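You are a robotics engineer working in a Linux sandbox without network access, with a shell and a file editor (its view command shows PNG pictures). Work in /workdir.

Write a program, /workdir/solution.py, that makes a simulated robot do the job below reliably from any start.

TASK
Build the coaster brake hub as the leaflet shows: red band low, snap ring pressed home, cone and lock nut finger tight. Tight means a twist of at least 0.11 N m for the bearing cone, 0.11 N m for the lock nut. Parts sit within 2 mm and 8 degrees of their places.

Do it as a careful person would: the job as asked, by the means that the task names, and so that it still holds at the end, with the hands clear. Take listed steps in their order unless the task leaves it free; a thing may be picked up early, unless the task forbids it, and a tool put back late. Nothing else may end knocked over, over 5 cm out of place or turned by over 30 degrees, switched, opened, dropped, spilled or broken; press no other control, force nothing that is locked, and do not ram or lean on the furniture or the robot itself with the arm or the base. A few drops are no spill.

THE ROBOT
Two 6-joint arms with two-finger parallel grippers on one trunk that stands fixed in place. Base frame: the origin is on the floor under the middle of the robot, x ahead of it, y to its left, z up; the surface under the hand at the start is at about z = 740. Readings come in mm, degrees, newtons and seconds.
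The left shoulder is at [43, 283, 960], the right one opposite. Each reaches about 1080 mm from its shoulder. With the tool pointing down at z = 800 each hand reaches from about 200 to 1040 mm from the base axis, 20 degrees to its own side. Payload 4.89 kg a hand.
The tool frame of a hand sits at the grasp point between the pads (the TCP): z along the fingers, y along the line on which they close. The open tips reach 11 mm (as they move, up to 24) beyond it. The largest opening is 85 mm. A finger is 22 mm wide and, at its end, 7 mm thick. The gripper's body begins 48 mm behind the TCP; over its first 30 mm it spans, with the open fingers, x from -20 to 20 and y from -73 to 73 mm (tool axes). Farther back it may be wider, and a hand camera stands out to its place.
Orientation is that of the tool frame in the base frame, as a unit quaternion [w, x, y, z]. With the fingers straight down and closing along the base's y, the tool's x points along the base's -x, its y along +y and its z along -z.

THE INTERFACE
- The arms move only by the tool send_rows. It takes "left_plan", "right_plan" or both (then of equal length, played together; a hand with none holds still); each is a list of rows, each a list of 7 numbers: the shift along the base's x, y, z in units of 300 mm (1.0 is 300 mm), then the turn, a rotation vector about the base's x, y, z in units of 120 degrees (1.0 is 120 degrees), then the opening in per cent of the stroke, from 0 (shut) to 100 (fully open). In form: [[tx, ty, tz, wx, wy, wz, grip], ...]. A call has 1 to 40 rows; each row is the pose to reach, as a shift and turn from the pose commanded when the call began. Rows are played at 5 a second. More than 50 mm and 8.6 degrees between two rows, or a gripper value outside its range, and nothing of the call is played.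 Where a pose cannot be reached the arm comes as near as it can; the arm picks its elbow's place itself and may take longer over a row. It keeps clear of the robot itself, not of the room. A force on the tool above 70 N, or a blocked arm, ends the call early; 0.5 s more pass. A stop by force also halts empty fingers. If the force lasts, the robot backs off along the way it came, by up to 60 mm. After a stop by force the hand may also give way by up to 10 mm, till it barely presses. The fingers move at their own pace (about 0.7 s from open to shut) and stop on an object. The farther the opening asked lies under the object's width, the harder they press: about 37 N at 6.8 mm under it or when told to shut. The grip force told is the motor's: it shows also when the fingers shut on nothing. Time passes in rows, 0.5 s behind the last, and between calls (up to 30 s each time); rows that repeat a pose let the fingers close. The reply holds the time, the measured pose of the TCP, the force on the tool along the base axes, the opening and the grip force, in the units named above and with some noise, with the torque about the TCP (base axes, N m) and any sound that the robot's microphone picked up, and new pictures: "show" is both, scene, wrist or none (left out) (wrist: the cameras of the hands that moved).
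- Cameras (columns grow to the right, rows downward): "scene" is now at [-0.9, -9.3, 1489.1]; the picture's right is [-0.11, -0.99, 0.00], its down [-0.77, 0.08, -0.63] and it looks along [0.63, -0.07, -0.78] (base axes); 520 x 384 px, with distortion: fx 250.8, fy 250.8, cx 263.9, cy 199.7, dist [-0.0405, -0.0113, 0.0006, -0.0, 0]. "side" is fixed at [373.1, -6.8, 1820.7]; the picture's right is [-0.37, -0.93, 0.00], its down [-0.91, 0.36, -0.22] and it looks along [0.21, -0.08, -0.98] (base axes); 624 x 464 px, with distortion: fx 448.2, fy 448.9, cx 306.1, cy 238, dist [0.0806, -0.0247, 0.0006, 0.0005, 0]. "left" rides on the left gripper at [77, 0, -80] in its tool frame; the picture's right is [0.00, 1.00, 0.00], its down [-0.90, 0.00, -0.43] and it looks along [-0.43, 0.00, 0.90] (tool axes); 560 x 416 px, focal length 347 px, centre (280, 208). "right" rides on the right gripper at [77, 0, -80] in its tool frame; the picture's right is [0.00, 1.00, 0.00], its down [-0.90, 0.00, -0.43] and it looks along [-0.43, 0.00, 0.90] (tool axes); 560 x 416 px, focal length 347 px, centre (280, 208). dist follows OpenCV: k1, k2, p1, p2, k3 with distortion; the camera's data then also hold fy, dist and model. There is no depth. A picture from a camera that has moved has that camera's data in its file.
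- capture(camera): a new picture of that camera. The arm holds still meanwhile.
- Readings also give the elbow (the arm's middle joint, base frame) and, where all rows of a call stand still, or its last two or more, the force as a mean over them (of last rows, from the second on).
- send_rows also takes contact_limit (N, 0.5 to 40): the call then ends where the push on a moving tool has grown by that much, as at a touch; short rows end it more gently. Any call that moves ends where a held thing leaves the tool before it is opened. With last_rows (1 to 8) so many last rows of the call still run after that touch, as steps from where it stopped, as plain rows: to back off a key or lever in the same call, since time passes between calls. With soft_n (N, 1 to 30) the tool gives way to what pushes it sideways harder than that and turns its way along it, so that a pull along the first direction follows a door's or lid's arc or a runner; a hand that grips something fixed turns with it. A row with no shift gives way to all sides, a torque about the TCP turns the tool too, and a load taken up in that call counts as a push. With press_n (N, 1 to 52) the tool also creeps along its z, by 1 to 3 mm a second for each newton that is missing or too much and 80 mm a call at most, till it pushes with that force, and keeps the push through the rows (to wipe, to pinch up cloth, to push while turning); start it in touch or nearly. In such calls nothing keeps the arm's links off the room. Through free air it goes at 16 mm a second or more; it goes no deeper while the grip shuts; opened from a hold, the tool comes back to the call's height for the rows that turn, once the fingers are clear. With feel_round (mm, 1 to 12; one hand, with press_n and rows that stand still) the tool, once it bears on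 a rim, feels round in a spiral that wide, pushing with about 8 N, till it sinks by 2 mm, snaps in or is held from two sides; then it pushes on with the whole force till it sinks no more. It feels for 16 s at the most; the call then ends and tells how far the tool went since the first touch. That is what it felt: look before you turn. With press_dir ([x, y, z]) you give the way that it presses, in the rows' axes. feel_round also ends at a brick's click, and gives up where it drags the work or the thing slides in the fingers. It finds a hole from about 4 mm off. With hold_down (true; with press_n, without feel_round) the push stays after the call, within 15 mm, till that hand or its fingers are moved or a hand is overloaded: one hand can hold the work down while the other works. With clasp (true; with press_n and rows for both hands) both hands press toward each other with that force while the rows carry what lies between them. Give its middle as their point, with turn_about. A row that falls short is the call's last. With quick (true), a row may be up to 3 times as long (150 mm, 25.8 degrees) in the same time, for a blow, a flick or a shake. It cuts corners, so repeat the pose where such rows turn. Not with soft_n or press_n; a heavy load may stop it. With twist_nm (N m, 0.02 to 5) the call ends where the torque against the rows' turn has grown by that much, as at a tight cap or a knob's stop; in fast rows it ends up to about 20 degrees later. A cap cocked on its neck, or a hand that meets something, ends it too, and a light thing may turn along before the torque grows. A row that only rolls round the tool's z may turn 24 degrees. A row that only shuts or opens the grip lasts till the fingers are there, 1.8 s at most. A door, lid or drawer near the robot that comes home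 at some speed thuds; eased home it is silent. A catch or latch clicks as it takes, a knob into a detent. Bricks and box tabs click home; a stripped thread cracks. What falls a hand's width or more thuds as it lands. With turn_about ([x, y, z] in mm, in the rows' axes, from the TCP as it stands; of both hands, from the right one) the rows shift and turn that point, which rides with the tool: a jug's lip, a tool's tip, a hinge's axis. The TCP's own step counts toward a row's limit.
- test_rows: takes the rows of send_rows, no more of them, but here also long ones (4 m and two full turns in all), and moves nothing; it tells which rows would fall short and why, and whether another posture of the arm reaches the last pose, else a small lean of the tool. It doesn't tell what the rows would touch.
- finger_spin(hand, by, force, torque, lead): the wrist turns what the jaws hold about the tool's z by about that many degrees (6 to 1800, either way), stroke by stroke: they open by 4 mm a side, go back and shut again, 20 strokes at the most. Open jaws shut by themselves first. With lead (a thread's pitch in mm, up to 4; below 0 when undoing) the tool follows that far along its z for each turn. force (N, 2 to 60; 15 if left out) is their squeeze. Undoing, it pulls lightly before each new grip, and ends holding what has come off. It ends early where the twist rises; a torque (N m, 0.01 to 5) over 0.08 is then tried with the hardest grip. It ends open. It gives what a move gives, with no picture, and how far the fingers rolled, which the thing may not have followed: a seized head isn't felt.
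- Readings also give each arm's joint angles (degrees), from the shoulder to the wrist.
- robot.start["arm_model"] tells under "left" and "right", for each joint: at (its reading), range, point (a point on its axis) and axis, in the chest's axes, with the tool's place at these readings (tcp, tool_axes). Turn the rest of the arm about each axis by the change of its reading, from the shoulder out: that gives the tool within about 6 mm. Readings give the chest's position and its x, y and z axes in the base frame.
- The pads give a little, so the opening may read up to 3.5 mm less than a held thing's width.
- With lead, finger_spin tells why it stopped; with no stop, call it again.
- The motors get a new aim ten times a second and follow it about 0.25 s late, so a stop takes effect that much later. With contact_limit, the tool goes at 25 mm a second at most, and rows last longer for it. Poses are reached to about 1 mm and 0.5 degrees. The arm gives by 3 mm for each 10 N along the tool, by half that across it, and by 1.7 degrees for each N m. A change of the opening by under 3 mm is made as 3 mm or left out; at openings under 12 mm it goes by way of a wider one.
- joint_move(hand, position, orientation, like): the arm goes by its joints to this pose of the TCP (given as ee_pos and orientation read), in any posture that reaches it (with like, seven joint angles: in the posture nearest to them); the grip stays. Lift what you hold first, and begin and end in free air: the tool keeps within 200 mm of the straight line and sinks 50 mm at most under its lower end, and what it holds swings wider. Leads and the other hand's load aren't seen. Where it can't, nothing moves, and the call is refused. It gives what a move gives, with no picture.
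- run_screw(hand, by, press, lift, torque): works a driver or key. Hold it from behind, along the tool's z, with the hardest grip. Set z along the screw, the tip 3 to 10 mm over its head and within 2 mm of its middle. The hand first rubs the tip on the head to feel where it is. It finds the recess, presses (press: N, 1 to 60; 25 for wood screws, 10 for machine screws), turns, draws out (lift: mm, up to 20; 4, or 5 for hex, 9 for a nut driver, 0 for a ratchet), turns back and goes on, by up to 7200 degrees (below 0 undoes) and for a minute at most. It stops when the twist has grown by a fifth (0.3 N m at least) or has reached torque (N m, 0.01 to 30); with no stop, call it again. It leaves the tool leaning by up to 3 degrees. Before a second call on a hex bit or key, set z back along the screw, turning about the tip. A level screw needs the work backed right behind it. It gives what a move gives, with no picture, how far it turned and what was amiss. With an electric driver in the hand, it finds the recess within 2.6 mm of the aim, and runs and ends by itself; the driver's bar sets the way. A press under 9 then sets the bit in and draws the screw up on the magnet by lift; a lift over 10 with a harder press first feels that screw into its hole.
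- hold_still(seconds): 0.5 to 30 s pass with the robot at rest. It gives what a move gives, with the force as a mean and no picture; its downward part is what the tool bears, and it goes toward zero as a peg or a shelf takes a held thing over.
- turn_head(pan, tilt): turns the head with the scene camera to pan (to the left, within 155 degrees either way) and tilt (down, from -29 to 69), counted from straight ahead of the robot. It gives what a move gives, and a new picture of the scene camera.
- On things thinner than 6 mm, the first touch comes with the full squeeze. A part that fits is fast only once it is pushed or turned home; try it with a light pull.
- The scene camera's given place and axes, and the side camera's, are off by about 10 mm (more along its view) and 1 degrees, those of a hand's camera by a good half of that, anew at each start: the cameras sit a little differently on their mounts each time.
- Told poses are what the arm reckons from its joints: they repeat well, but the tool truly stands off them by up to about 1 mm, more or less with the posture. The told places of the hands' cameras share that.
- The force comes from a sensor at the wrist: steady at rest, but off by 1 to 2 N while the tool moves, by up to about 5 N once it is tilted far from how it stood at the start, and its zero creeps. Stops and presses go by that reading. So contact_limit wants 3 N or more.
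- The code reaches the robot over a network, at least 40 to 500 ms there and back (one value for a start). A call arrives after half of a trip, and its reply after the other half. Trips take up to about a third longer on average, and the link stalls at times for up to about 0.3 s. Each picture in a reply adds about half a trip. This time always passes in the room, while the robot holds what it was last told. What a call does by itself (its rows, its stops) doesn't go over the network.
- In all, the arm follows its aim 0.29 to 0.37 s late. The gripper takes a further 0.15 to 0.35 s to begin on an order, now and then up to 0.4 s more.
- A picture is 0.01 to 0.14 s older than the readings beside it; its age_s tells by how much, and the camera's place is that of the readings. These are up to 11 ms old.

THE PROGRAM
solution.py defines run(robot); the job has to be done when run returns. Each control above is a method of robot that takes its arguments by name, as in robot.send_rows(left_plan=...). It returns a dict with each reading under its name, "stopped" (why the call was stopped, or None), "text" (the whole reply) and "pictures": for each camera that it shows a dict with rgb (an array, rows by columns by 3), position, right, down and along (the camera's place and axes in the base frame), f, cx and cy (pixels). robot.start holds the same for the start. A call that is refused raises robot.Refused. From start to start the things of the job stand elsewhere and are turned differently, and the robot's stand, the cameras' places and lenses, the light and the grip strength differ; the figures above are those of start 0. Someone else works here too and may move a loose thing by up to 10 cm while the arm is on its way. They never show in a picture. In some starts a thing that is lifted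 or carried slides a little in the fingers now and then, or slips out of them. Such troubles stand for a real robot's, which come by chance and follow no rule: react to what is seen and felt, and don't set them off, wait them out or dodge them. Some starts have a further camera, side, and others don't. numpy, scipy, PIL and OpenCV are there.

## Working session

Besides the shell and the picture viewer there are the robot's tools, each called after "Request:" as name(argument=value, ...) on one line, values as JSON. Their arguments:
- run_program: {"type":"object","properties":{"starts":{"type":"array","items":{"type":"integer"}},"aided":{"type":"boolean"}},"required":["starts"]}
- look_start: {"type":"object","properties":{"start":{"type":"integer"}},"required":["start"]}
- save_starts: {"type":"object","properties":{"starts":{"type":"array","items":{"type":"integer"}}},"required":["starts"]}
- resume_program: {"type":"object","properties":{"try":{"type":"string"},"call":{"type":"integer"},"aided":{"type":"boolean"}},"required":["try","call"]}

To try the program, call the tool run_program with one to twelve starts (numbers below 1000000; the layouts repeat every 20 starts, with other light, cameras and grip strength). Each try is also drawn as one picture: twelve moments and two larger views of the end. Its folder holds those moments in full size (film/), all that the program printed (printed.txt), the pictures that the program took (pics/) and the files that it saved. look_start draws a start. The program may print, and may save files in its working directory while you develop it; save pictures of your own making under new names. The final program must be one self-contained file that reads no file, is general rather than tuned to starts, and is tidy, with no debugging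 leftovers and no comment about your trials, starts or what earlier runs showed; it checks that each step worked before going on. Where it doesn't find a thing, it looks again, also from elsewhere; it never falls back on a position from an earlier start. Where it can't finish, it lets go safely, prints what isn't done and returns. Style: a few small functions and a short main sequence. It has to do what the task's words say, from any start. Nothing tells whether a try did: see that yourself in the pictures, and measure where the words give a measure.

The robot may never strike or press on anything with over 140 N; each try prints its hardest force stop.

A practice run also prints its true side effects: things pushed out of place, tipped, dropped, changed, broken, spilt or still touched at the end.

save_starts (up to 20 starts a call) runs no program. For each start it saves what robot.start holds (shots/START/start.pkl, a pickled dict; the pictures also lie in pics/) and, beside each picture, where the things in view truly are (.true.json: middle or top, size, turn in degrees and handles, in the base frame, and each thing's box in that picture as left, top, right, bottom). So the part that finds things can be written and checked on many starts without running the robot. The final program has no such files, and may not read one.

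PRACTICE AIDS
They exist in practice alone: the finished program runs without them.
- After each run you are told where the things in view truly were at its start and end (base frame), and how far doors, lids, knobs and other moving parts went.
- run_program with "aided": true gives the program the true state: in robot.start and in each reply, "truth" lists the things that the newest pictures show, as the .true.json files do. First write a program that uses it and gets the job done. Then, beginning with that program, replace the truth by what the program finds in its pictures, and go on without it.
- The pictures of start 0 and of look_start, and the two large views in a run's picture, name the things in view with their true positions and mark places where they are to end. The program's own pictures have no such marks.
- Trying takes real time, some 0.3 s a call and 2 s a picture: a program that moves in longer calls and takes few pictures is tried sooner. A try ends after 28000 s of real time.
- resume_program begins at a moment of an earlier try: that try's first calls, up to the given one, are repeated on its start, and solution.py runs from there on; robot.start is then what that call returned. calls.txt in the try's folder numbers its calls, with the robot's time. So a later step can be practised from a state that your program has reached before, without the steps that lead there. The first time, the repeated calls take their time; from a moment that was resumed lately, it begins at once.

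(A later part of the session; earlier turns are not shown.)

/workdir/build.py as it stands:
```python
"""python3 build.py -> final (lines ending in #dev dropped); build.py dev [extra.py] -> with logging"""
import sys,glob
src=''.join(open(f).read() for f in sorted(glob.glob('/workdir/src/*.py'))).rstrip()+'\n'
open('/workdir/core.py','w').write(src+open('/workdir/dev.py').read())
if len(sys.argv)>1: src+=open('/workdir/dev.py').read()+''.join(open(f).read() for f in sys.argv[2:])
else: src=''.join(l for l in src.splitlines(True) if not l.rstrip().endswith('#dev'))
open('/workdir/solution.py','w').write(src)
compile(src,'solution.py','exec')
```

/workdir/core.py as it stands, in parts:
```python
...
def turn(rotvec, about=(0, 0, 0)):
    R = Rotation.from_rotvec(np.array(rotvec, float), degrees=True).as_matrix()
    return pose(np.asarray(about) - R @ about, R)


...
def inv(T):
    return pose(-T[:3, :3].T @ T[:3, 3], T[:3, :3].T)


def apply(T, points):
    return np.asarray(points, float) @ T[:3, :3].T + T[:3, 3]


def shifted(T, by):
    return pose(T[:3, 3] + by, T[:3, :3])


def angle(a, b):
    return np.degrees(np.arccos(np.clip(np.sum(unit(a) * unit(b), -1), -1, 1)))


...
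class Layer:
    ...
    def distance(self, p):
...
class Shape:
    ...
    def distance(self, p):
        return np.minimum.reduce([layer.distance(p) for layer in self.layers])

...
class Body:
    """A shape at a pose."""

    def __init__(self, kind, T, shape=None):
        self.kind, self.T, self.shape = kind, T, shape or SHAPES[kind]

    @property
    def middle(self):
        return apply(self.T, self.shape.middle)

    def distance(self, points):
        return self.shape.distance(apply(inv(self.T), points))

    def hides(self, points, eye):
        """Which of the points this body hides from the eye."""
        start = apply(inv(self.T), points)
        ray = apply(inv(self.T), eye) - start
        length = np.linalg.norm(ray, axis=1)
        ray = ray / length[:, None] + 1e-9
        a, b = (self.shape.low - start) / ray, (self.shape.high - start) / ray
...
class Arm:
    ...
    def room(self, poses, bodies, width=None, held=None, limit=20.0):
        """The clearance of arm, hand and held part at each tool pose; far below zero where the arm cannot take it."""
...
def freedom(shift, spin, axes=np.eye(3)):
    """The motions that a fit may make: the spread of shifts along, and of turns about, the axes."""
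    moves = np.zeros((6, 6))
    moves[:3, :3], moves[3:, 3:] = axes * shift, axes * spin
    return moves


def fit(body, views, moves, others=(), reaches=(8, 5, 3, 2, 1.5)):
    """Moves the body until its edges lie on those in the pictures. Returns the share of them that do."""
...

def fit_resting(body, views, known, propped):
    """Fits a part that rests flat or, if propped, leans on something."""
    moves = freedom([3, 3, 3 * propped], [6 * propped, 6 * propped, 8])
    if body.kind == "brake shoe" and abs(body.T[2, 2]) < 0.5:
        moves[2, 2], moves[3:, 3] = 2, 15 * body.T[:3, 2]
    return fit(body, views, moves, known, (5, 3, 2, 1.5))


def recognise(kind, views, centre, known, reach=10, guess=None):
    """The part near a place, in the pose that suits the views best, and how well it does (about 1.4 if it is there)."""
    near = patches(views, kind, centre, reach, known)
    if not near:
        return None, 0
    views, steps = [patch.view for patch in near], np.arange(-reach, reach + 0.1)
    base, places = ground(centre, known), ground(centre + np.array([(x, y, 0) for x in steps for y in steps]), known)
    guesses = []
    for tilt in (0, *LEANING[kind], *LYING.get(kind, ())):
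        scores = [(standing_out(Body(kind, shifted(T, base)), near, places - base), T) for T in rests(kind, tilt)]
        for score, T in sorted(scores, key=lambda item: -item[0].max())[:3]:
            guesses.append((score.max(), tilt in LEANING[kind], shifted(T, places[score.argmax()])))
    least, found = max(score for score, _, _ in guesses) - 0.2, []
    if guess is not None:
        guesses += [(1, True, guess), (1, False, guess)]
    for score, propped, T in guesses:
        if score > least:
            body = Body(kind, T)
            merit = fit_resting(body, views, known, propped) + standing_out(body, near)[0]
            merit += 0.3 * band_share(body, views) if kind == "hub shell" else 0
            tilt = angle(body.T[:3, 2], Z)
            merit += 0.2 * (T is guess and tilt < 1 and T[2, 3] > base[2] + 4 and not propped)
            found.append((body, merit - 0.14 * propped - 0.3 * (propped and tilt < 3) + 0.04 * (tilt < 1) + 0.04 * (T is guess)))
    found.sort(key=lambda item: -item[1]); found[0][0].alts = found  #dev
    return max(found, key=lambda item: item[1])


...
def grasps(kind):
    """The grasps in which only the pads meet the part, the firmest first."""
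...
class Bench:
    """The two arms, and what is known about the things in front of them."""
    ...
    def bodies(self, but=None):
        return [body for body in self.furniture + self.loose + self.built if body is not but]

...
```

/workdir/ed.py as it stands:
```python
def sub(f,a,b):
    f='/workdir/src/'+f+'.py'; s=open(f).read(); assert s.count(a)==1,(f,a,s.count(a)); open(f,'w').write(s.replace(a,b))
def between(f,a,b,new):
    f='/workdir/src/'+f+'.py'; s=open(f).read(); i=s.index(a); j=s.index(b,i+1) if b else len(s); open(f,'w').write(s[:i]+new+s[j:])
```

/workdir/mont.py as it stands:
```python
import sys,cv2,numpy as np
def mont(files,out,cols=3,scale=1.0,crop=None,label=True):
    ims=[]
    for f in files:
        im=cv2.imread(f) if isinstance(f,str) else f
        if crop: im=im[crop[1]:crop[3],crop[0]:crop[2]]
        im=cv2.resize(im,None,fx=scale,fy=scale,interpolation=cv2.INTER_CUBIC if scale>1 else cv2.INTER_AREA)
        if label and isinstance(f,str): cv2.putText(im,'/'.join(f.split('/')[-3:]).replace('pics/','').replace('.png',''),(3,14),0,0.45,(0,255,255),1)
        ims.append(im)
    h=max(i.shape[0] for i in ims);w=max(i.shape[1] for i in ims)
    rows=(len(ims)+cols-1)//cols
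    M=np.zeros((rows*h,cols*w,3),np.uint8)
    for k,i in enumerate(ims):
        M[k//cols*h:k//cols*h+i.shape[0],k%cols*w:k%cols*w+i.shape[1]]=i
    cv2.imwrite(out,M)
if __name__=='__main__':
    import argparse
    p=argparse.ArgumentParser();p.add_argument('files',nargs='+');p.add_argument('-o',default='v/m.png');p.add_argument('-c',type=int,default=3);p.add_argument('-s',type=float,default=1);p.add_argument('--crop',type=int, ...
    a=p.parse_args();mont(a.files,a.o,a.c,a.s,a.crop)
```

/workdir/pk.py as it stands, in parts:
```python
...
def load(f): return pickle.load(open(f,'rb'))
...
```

```bash
cd /workdir && cat > t24.py <<'E'
from off import *
import sys
class R0: start=pickle.load(open('shots/0/start.pkl','rb'))
for s in (26,33):
    B=Bench(R0); W=[Body(*b) for b in pickle.load(open(f'/tmp/world{s}.pkl','rb'))]; B.furniture,B.loose,B.fixture=W[:4],W[4:],W[2]
    for p in B.loose:
        if p.kind=='brake shoe': print(s,p.middle,'x axis',p.T[:3,0],'z axis',p.T[:3,2],'lowest',apply(p.T,p.shape.points)[:,2].min(),[(b.kind,round(b.distance(apply(p.T,p.shape.points)).min(),1)) for b in B.bodies(p) if b.distance(apply(p.T,p.shape.points)).min()<60])
    p=max([p for p in B.loose if p.kind=='brake shoe'],key=lambda p:p.T[2,0])
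    for start in (p.T,p.T@turn(180*X,p.shape.middle)):
      for arm in B.arms:
        ok=[(g.pitch,g.width,g.side,round(angle((start@g.T)[:3,2],-Z)),round(float(arm.room([start@g.T],B.bodies(p),g.width)[0]),1),round(float(arm.room([start@g.T],B.bodies(p),g.width+9)[0]),1)) for g in grasps('brake shoe') if (start@g.T)[2,2]<-0.3]
        print(arm.side,len(ok),[tuple(map(float,o)) for o in sorted(ok,key=lambda o:-min(o[4:]))[:5]])
E
python3 t24.py | cut -c1-330
```

```text
26 [700.08  52.19 746.34] x axis [ 0.01  0.14 -0.99] z axis [ 1.   -0.08 -0.01] lowest 739.4851165641843 [('fixture', np.float64(0.2)), ('driver', np.float64(48.1))]
26 [ 728.57 -342.82  745.06] x axis [ 0.07 -0.01  1.  ] z axis [0.1  0.99 0.  ] lowest 737.4794766935958 [('parts board', np.float64(4.1))]
left 956 [(-52.0, 31.0, 4.0, 38.0, -9.9, -9.8), (52.0, 31.0, -4.0, 38.0, -9.9, -9.8), (28.0, 31.0, 7.5, 62.0, -10.3, -10.3), (28.0, 31.0, 7.5, 62.0, -10.9, -10.9), (28.0, 31.0, 7.5, 62.0, -11.4, -11.4)]
right 956 [(-90.0, 31.0, -7.5, 4.0, -1.6, -0.9), (-90.0, 31.0, 0.0, 4.0, -1.6, -0.9), (-90.0, 31.0, 4.0, 4.0, -1.6, -0.9), (-90.0, 31.0, -4.0, 4.0, -1.6, -0.9), (-90.0, 31.0, -7.5, 4.0, -1.6, -0.9)]
left 956 [(-135.0, 31.0, 4.0, 45.0, -24.9, -24.9), (135.0, 31.0, -4.0, 45.0, -24.9, -24.9), (-135.0, 31.0, 0.0, 45.0, -25.7, -25.7), (135.0, 31.0, 0.0, 45.0, -25.7, -25.7), (-135.0, 31.0, 4.0, 45.0, -25.9, -25.9)]
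right 956 [(-90.0, 31.0, 0.0, 4.0, -1.6, -0.9), (-90.0, 31.0, 4.0, 4.0, -1.6, -0.9), (-90.0, 31.0, -4.0, 4.0, -1.6, -0.9), (-90.0, 31.0, -4.0, 4.0, -1.6, -0.9), (-90.0, 31.0, 7.5, 4.0, -1.6, -0.9)]
33 [ 478.49 -360.82  745.11] x axis [ 0.   -0.01  1.  ] z axis [0.98 0.2  0.  ] lowest 738.2323555929211 [('parts board', np.float64(9.9)), ('lock nut', np.float64(38.4))]
33 [ 536.33 -103.8   759.  ] x axis [0.19 0.98 0.  ] z axis [0. 0. 1.] lowest 746.0 [('fixture', np.float64(0.0))]
left 956 [(-90.0, 31.0, -7.5, 1.0, -0.2, 0.7), (-90.0, 31.0, 0.0, 1.0, -0.2, 0.7), (-90.0, 31.0, 4.0, 1.0, -0.2, 0.8), (-90.0, 31.0, -4.0, 1.0, -0.2, 0.8), (-90.0, 31.0, -4.0, 1.0, -0.2, 0.7)]
right 956 [(-90.0, 31.0, -7.5, 1.0, -0.2, 0.7), (-90.0, 31.0, 0.0, 1.0, -0.2, 0.7), (-90.0, 31.0, 4.0, 1.0, -0.2, 0.8), (-90.0, 31.0, -4.0, 1.0, -0.2, 0.8), (-90.0, 31.0, -4.0, 1.0, -0.2, 0.7)]
left 956 [(-90.0, 31.0, -7.5, 1.0, -0.2, 0.8), (-90.0, 31.0, 0.0, 1.0, -0.2, 0.8), (-90.0, 31.0, 4.0, 1.0, -0.2, 0.7), (-90.0, 31.0, -4.0, 1.0, -0.2, 0.7), (-90.0, 31.0, -4.0, 1.0, -0.2, 0.8)]
right 956 [(-90.0, 31.0, -7.5, 1.0, -0.2, 0.8), (-90.0, 31.0, 0.0, 1.0, -0.2, 0.8), (-90.0, 31.0, 4.0, 1.0, -0.2, 0.7), (-90.0, 31.0, -4.0, 1.0, -0.2, 0.7), (-90.0, 31.0, -4.0, 1.0, -0.2, 0.8)]
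```

```bash
cd /workdir && python3 - <<'E'
from ed import *
between('e_find','def fit_resting(','def recognise(','''def fit_resting(body, views, known, propped):
    """Fits a part that rests flat or, if propped, leans on something. A shoe on its side may also have rolled."""
    moves, reaches = freedom([3, 3, 3 * propped], [6 * propped, 6 * propped, 8]), (5, 3, 2, 1.5)
    if body.kind == "brake shoe" and abs(body.T[2, 2]) < 0.5:
        rolling, floor = moves.copy(), body.lowest
        rolling[2, 2], rolling[3:, 3] = 2, 15 * body.T[:3, 2]
        fit(body, views, rolling, known, reaches)
        body.T = shifted(body.T, (floor - body.lowest) * Z)
    return fit(body, views, moves, known, reaches)


''')
sub('a_geometry','''    def distance(self, points):
        return self.shape.distance(apply(inv(self.T), points))''','''    @property
    def lowest(self):
        return apply(self.T, self.shape.points)[:, 2].min()

    def distance(self, points):
        return self.shape.distance(apply(inv(self.T), points))''')
E
python3 build.py dev; (python3 t9.py 26 > /tmp/a.txt 2>&1 & python3 t9.py 33 > /tmp/b.txt 2>&1; wait; cat /tmp/a.txt /tmp/b.txt | cut -c1-260); python3 t14.py 26 33; python3 t24.py | cut -c1-200 | grep -v left
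```

```text
== 26 fix [651.  40.] 90 leaf [array([ 2., -1.])] pb [array([ 0.4, -0.8])] seats 0.8
  27s shel 1.13 | driv 1.48 | cone 1.37 | shoe 1.54 (1.53/91) | shoe 1.36 | cone 1.57 | spri 1.19
== 33 fix [550. -60.] 90 leaf [array([-2.,  2.])] pb [array([-0.2,  1. ])] seats 1.2
  25s shel 1.43 | driv 1.50 | cone 1.57 | shoe 1.48 | shoe 1.47 | cone 1.60 [0.14 0.64 0.5 ] tilt 0/180 | spri 1.18
26 l-28 l-28 r-28 <l-64 tilt 90->0 tool 27/64>r-14 <r-77 tilt 90->0 tool 13/77>r-14 r-28 r0 l0 l0 l0 l0 l0 l0 l0 r0
33 l-28 l-28 l-28 r-28 <r-77 tilt 89->0 tool 13/77>r-14 r-28 r0 l0 r0 l0 l0 l0 l0 r0 r0
26 [699.92  52.31 746.86] x axis [ 0.01  0.14 -0.99] z axis [ 1.   -0.08 -0.01] lowest 740.0 [('fixture', np.float64(0.2)), ('driver', np.float64(48.1))]
26 [ 727.73 -342.99  747.56] x axis [0.07 0.   1.  ] z axis [ 0.11  0.99 -0.01] lowest 740.0 [('parts board', np.float64(4.2))]
right 956 [(-90.0, 31.0, -7.5, 4.0, 1.1, 1.8), (-90.0, 31.0, -4.0, 4.0, 1.1, 1.8), (90.0, 31.0, 7.5, 4.0, 1.1, 1.8), (90.0, 31.0, 4.0, 4.0, 1.1, 1.8), (-90.0, 31.0, 0.0, 4.0, 1.0, 1.8)]
right 956 [(-90.0, 31.0, 0.0, 4.0, 1.2, 1.9), (90.0, 31.0, 0.0, 4.0, 1.2, 1.9), (-90.0, 31.0, 4.0, 4.0, 1.2, 1.9), (-90.0, 31.0, 7.5, 4.0, 1.2, 2.0), (90.0, 31.0, -4.0, 4.0, 1.2, 1.9)]
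33 [ 478.68 -360.49  746.88] x axis [ 0.   -0.01  1.  ] z axis [0.98 0.2  0.  ] lowest 740.0 [('parts board', np.float64(9.7)), ('lock nut', np.float64(37.8))]
33 [ 536.33 -103.8   759.  ] x axis [0.19 0.98 0.  ] z axis [0. 0. 1.] lowest 746.0 [('fixture', np.float64(0.0))]
right 956 [(-90.0, 31.0, 0.0, 1.0, 1.6, 2.5), (-90.0, 31.0, 4.0, 1.0, 1.6, 2.5), (-90.0, 31.0, -4.0, 1.0, 1.6, 2.5), (-90.0, 31.0, 7.5, 1.0, 1.6, 2.5), (-90.0, 31.0, -7.5, 1.0, 1.6, 2.5)]
right 956 [(-90.0, 31.0, -7.5, 1.0, 1.6, 2.5), (-90.0, 31.0, 0.0, 1.0, 1.6, 2.5), (-90.0, 31.0, -4.0, 1.0, 1.6, 2.5), (90.0, 31.0, 7.5, 1.0, 1.6, 2.5), (90.0, 31.0, 0.0, 1.0, 1.6, 2.5)]
```

```bash
cd /workdir && wc -l src/*.py solution.py
```

```text
   194 src/a_geometry.py
    84 src/b_kit.py
   246 src/c_arm.py
   190 src/d_vision.py
   228 src/e_find.py
    76 src/f_plan.py
   264 src/g_bench.py
   317 src/h_job.py
  1642 solution.py
  3241 total
```

```bash
cd /workdir && cat src/a_geometry.py src/b_kit.py
```

```text
"""Builds the coaster brake hub of the leaflet. Lengths are in mm, angles in degrees, poses are 4 x 4 matrices."""
import copy
import functools
import itertools

import cv2
import numpy as np
from scipy.optimize import least_squares
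from scipy.spatial.transform import Rotation

TABLE = 740.0
X, Y, Z = np.eye(3)


class Failed(Exception):
    """A step did not work."""


# ---------------------------------------------------------------- geometry

def unit(v):
    return v / (np.linalg.norm(v, axis=-1, keepdims=True) + 1e-12)


def pose(at=(0, 0, 0), axes=np.eye(3)):
    T = np.eye(4)
    T[:3, :3], T[:3, 3] = axes, at
    return T


def turn(rotvec, about=(0, 0, 0)):
    R = Rotation.from_rotvec(np.array(rotvec, float), degrees=True).as_matrix()
    return pose(np.asarray(about) - R @ about, R)


def rotvec(T):
    return Rotation.from_matrix(T[..., :3, :3]).as_rotvec(degrees=True)


def inv(T):
    return pose(-T[:3, :3].T @ T[:3, 3], T[:3, :3].T)


def apply(T, points):
    return np.asarray(points, float) @ T[:3, :3].T + T[:3, 3]


def shifted(T, by):
    return pose(T[:3, 3] + by, T[:3, :3])


def angle(a, b):
    return np.degrees(np.arccos(np.clip(np.sum(unit(a) * unit(b), -1), -1, 1)))


def swing(a, b):
    """The smallest turn that takes direction a to direction b."""
    axis = np.cross(a, b)
    return turn(unit(axis if axis.any() else np.cross(a, [0.6, 0.8, 0.1])) * angle(a, b))


def heading(v):
    return np.degrees(np.arctan2(v[1], v[0]))


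def wrap(degrees, period=360):
    return (degrees + period / 2) % period - period / 2


def polar(radius, degrees):
    a = np.radians(degrees)
    return np.stack([radius * np.cos(a), radius * np.sin(a)], -1)


def circle(radius, at=(0, 0)):
    return polar(radius, np.arange(0, 360, 6.0)) + at


def rectangle(x0, x1, y0, y1):
    return np.array([[x0, y0], [x1, y0], [x1, y1], [x0, y1]], float)


class Layer:
    """An outline (anticlockwise, or a radius) with an optional hole, drawn up from z0 to z1."""

    def __init__(self, z0, z1, outline, hole=None):
        self.z0, self.z1 = z0, z1
        self.loops = [circle(o) if np.isscalar(o) else np.array(o, float) for o in (outline, hole) if o is not None]
        self.loops[1:] = [loop[::-1] for loop in self.loops[1:]]
        self.low, high = self.loops[0].min(0) - 2, self.loops[0].max(0) + 2
        self.cell = max(0.15, (high - self.low).max() / 500)
        mask = np.zeros(np.ceil((high - self.low) / self.cell).astype(int)[::-1] + 1, np.uint8)
        cv2.fillPoly(mask, [np.int32((loop - self.low) / self.cell * 16) for loop in self.loops], 1, shift=4)
        outside, inside = (cv2.distanceTransform(m, cv2.DIST_L2, cv2.DIST_MASK_PRECISE) for m in (1 - mask, mask))
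        self.field = (outside - np.maximum(inside - 1, 0)) * self.cell

    def distance(self, p):
        u, v = (p[..., 0] - self.low[0]) / self.cell, (p[..., 1] - self.low[1]) / self.cell
        i, j = np.clip(u, 0, self.field.shape[1] - 1), np.clip(v, 0, self.field.shape[0] - 1)
        flat = self.field[(j + 0.5).astype(int), (i + 0.5).astype(int)]
        beyond = np.hypot(u - i, v - j) * self.cell
        flat = np.where(beyond > 0, np.hypot(beyond + 2, np.maximum(flat - 2, 0)), flat)
        tall = np.maximum(self.z0 - p[..., 2], p[..., 2] - self.z1)
        return np.hypot(np.maximum(flat, 0), np.maximum(tall, 0)) + np.minimum(np.maximum(flat, tall), 0)


class Shape:
    """A solid made of layers, with sample points along its creases and along painted loops (outline, height)."""

    def __init__(self, *layers, spacing=2.0, painted=()):
        self.layers, self.spacing = [Layer(*layer) for layer in layers], spacing
        points, tangents = ([self.along(loop, z)[k] for loop, z in painted] for k in (0, 1))
        for layer in self.layers:
            for loop, z in itertools.product(layer.loops, (layer.z0, layer.z1)):
                p, t = self.along(loop, z)
                out = np.cross(t, Z)
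                solid = sum(self.distance(p + 0.45 * (a * out + b * Z)) < 0 for a in (-1, 1) for b in (-1, 1))
                points.append(p[solid % 2 == 1])
                tangents.append(t[solid % 2 == 1])
        self.points, self.tangents = np.concatenate(points), np.concatenate(tangents)
        self.low, self.high = self.points.min(0), self.points.max(0)
        self.middle = (self.low + self.high) / 2
        self.radius = np.linalg.norm(self.points - self.middle, axis=1).max()

    def along(self, loop, z):
        closed = np.c_[np.r_[loop, loop[:1]], np.full(len(loop) + 1, z)]
        steps = np.diff(closed, axis=0)
        ends = np.r_[0, np.cumsum(np.linalg.norm(steps, axis=1))]
        count = max(20, int(ends[-1] / self.spacing))
        s = (np.arange(count) + 0.5) * ends[-1] / count
        k, t = np.searchsorted(ends, s) - 1, unit(steps)
        return closed[k] + t[k] * (s - ends[k])[:, None], t[k]

    def distance(self, p):
        return np.minimum.reduce([layer.distance(p) for layer in self.layers])

    def edges(self, eye):
        """Points and tangents of the creases, and of the walls' outlines as seen from the eye."""
        points, tangents = [self.points], [self.tangents]
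        for layer in self.layers:
            count = max(1, int((layer.z1 - layer.z0) / self.spacing))
            heights = layer.z0 + (np.arange(count) + 0.5) * (layer.z1 - layer.z0) / count
            for loop in layer.loops:
                step, to_eye = np.roll(loop, -1, 0) - loop, eye[:2] - loop
                facing = step[:, 1] * to_eye[:, 0] > step[:, 0] * to_eye[:, 1]
                for corner in loop[facing != np.roll(facing, 1)]:
                    points.append(np.c_[np.tile(corner, (count, 1)), heights])
                    tangents.append(np.tile(Z, (count, 1)))
        return np.concatenate(points), np.concatenate(tangents)


class Body:
    """A shape at a pose."""

    def __init__(self, kind, T, shape=None):
        self.kind, self.T, self.shape = kind, T, shape or SHAPES[kind]

    @property
    def middle(self):
        return apply(self.T, self.shape.middle)

    @property
    def lowest(self):
        return apply(self.T, self.shape.points)[:, 2].min()

    def distance(self, points):
        return self.shape.distance(apply(inv(self.T), points))

    def hides(self, points, eye):
        """Which of the points this body hides from the eye."""
        start = apply(inv(self.T), points)
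        ray = apply(inv(self.T), eye) - start
        length = np.linalg.norm(ray, axis=1)
        ray = ray / length[:, None] + 1e-9
        a, b = (self.shape.low - start) / ray, (self.shape.high - start) / ray
        first, last = np.maximum(np.minimum(a, b).max(1), 0.6), np.minimum(np.maximum(a, b).min(1), length)
        hit = last > first
        if hit.any():
            t = first[hit, None] + (last - first)[hit, None] * np.linspace(0, 1, 32) ** 1.3
            hit[hit] = self.shape.distance(start[hit, None] + ray[hit, None] * t[..., None]).min(1) < -0.25
        return hit

    def paint(self, mask, project, above=-1e9):
        """Fills in the body's silhouette, leaving out the layers that end below the given height of its own."""
        for layer in self.shape.layers:
            if layer.z1 > above:
                faces = [[np.int32(np.clip(project(apply(self.T, np.c_[loop, np.full(len(loop), z)])), -3e3, 3e3) * 16)
                          for loop in layer.loops] for z in (layer.z0, layer.z1)]
                for face in faces:
                    cv2.fillPoly(mask, face, 1, shift=4)
                for a, b in zip(*faces):
                    for quad in np.stack([a, np.roll(a, 1, 0), np.roll(b, 1, 0), b], 1):
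                        cv2.fillConvexPoly(mask, quad, 1, shift=4)
        return mask

# ---------------------------------------------------------------- the kit

def notched(radius, depth, width):
    """A round outline that steps in by depth at three places."""
    half, inner = (np.degrees(np.arcsin(width / 2 / r)) for r in (radius, radius - depth))
    return np.concatenate([np.r_[polar(radius - depth, np.array([a - inner, a + inner])),
                                 polar(radius, np.linspace(a + half, a + 120 - half, 18))] for a in (0, 120, 240)])


def toothed():
    tooth = ((31.0, -1.6), (31.0, 1.6), (26.8, 5.4), (25.5, 10.0), (25.5, 15.7), (26.8, 20.3))
    return np.array([polar(r, a + k) for k in np.arange(14) * 360 / 14 for r, a in tooth])


# The parts that have a seat on a board: where that is in the board's frame, and the radius of its pedestal.
SEATS = {
    "ring board": [("hub sprocket", (87.5, 12.5, 24), 20), ("large dust cover", (87.5, -82.5, 22), 17.3),
                   ("small dust cover", (-87.5, 7.5, 22), 19.7), ("large ball ring", (-2.5, -82.5, 22), 16),
                   ("large ball ring", (2.5, 87.5, 22), 16), ("small ball ring", (-2.5, 7.5, 22), 9), ("snap ring", (-87.5, -82.5, 22), 18.5)],
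    "parts board": [("lock nut", (65, -87.5, 18), 7.5)],
}
PEDESTALS = {board: [(12, at[2], circle(radius, at[:2])) for _, at, radius in seats] for board, seats in SEATS.items()}
SHOE_ARC = np.linspace(-75, 75, 26)
ARM_OUTLINE = [(15, -12.7), (88, -7), (94, 0), (88, 7), (15, 12.7)]
SHAPES = {
    "fixture": Shape((0, 6, rectangle(-60, 60, -35, 35)), (6, 30, rectangle(-22, 22, -18, 18)), (30, 34, 22),
                     (30, 34, ARM_OUTLINE, circle(3, (82.5, 0))), (34, 43.5, 13.5), (43.5, 56, 11), (56, 155.3, 4.75),
                     *[(6, 7.5, circle(5, (x, y))) for x in (-47.5, 47.5) for y in (-23, 23)], spacing=3),
    "ring board": Shape((0, 12, rectangle(-127.5, 127.5, -122.5, 122.5)), *PEDESTALS["ring board"], spacing=8),
    "parts board": Shape((0, 12, rectangle(-110, 110, -122.5, 122.5)), *PEDESTALS["parts board"], (12, 22, circle(7.5, (-75, -2.5))),
                         *[(12, 28, circle(4.2, at)) for at in ((-52, 83), (-75, -87.5), (-5, -87.5))], spacing=8),
    "leaflet": Shape((-210, 210, [(0, 0), (165, 0), (152, 264)]), spacing=10),
    "large dust cover": Shape((0, 4, 26, 14.3)),
    "large ball ring": Shape((0, 6, 15, 14), (2.4, 3.6, 19.8, 14)),
    "clutch spring": Shape((0, 14, 7.5, 5.9), spacing=1.5),
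    "brake shoe": Shape((0, 26, np.r_[polar(16.5, SHOE_ARC), polar(11.5, SHOE_ARC[::-1])]), spacing=1.5),
    "clutch cone": Shape((0, 4, 11, 8.85), (4, 24, 15.3, 8.85)),
    "hub shell": Shape((0, 4, 23.4, 20.5), (4, 9, 23.4, 17), (9, 11.5, 29, 17), (11.5, 58.5, 21.5, 17), (58.5, 61, 29, 17),
                       (61, 66, 23.4, 17), (66, 70, 23.4, 20.5), spacing=3, painted=[(circle(21.5), z) for z in (22, 28)]),
    "driver": Shape((0, 16, 8.2, 5.5), (16, 20, 10.8, 5.5), (20, 26.7, 13, 5.5), (26.7, 29.5, 20.5, 5.5),
                    (29.5, 37, notched(17.1, 2.4, 6.8), 5.5), (37, 40, notched(17.1, 2.4, 6.8), 12.2)),
    "small dust cover": Shape((0, 3, 24, 17.7)),
    "hub sprocket": Shape((0, 3, toothed(), notched(17.6, 2.6, 5))),
    "snap ring": Shape((0, 3.5, 21, 17.5)),
    "small ball ring": Shape((0, 5, 7.8, 7), (2, 3, 11.5, 7), spacing=1.5),
    "bearing cone": Shape((0, 11, 12, 5.15), spacing=1.5),
    "lock nut": Shape((0, 8, polar(10.97, np.arange(0, 360, 60.0)), 5.15), spacing=1.5),
}


# The lines along which the pads may bear on a part: the width there, the line's x, and its lowest and highest z.
GRIPS = {
    "large dust cover": [(52, 0, 0, 4)],
    "large ball ring": [(40, 0, 2, 5.4)],
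    "clutch spring": [(16, 0, 0, 14)],
    "brake shoe": [(32, 4.3, 0, 26), (31, 6.3, 0, 26)],
    "clutch cone": [(31, 0, 5, 24)],
    "hub shell": [(47, 0, 61, 70), (43, 0, 15, 55)],
    "driver": [(34, 0, 30, 39)],
    "small dust cover": [(48, 0, 0, 3)],
    "hub sprocket": [(61, 0, 0, 3)],
    "snap ring": [(42, 0, 0, 3.5)],
    "small ball ring": [(23, 0, 1, 4)],
    "bearing cone": [(24, 0, 0, 11)],
    "lock nut": [(19, 0, 0, 8)],
}
SPINS = {"brake shoe": [0], "hub sprocket": np.arange(14) * 360 / 14, "lock nut": np.arange(0, 360, 60)}
PHASES = {"lock nut": (0, 20, 40), "hub sprocket": (0, 9, 17)}

ONE_WAY = ("clutch cone", "hub shell", "driver")
LYING = {"clutch spring": [90], "brake shoe": [90], "clutch cone": [90, 180], "hub shell": [90, 180], "driver": [65, 180],
         "bearing cone": [90], "lock nut": [90]}
LEANING = {kind: [15, 35] if shape.high[2] < 0.5 * shape.high[0] else [15] for kind, shape in SHAPES.items()}
GROUND = ("ring board", "parts board", "fixture")
METALS = {"brake shoe": "copper", "clutch spring": "brass", "driver": "brass", "snap ring": "brass"}
# Per material: middles and spreads of log(red / green), log(blue / green) and log(green), all against the table's paint.
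COLOURS = {
    "table": [((0, 0, 0), (0.035, 0.03, 0.35)), ((-0.04, -0.02, -0.7), (0.05, 0.05, 0.35)), ((0.13, -0.02, 0.1), (0.1, 0.03, 0.25))],
    "wood": [((0.29, -0.1, 0.3), (0.035, 0.035, 0.3)), ((0.33, -0.18, -0.25), (0.04, 0.06, 0.3))],
    "steel": [((0.16, 0.19, -0.2), (0.05, 0.07, 0.8)), ((0.06, 0.1, -1.7), (0.12, 0.14, 0.45)), ((0.65, 0.08, -0.4), (0.25, 0.08, 0.5))],
    "brass": [((0.35, -0.58, -0.1), (0.07, 0.22, 0.6))],
    "copper": [((0.6, -0.37, -0.5), (0.11, 0.17, 0.55))],
}
```

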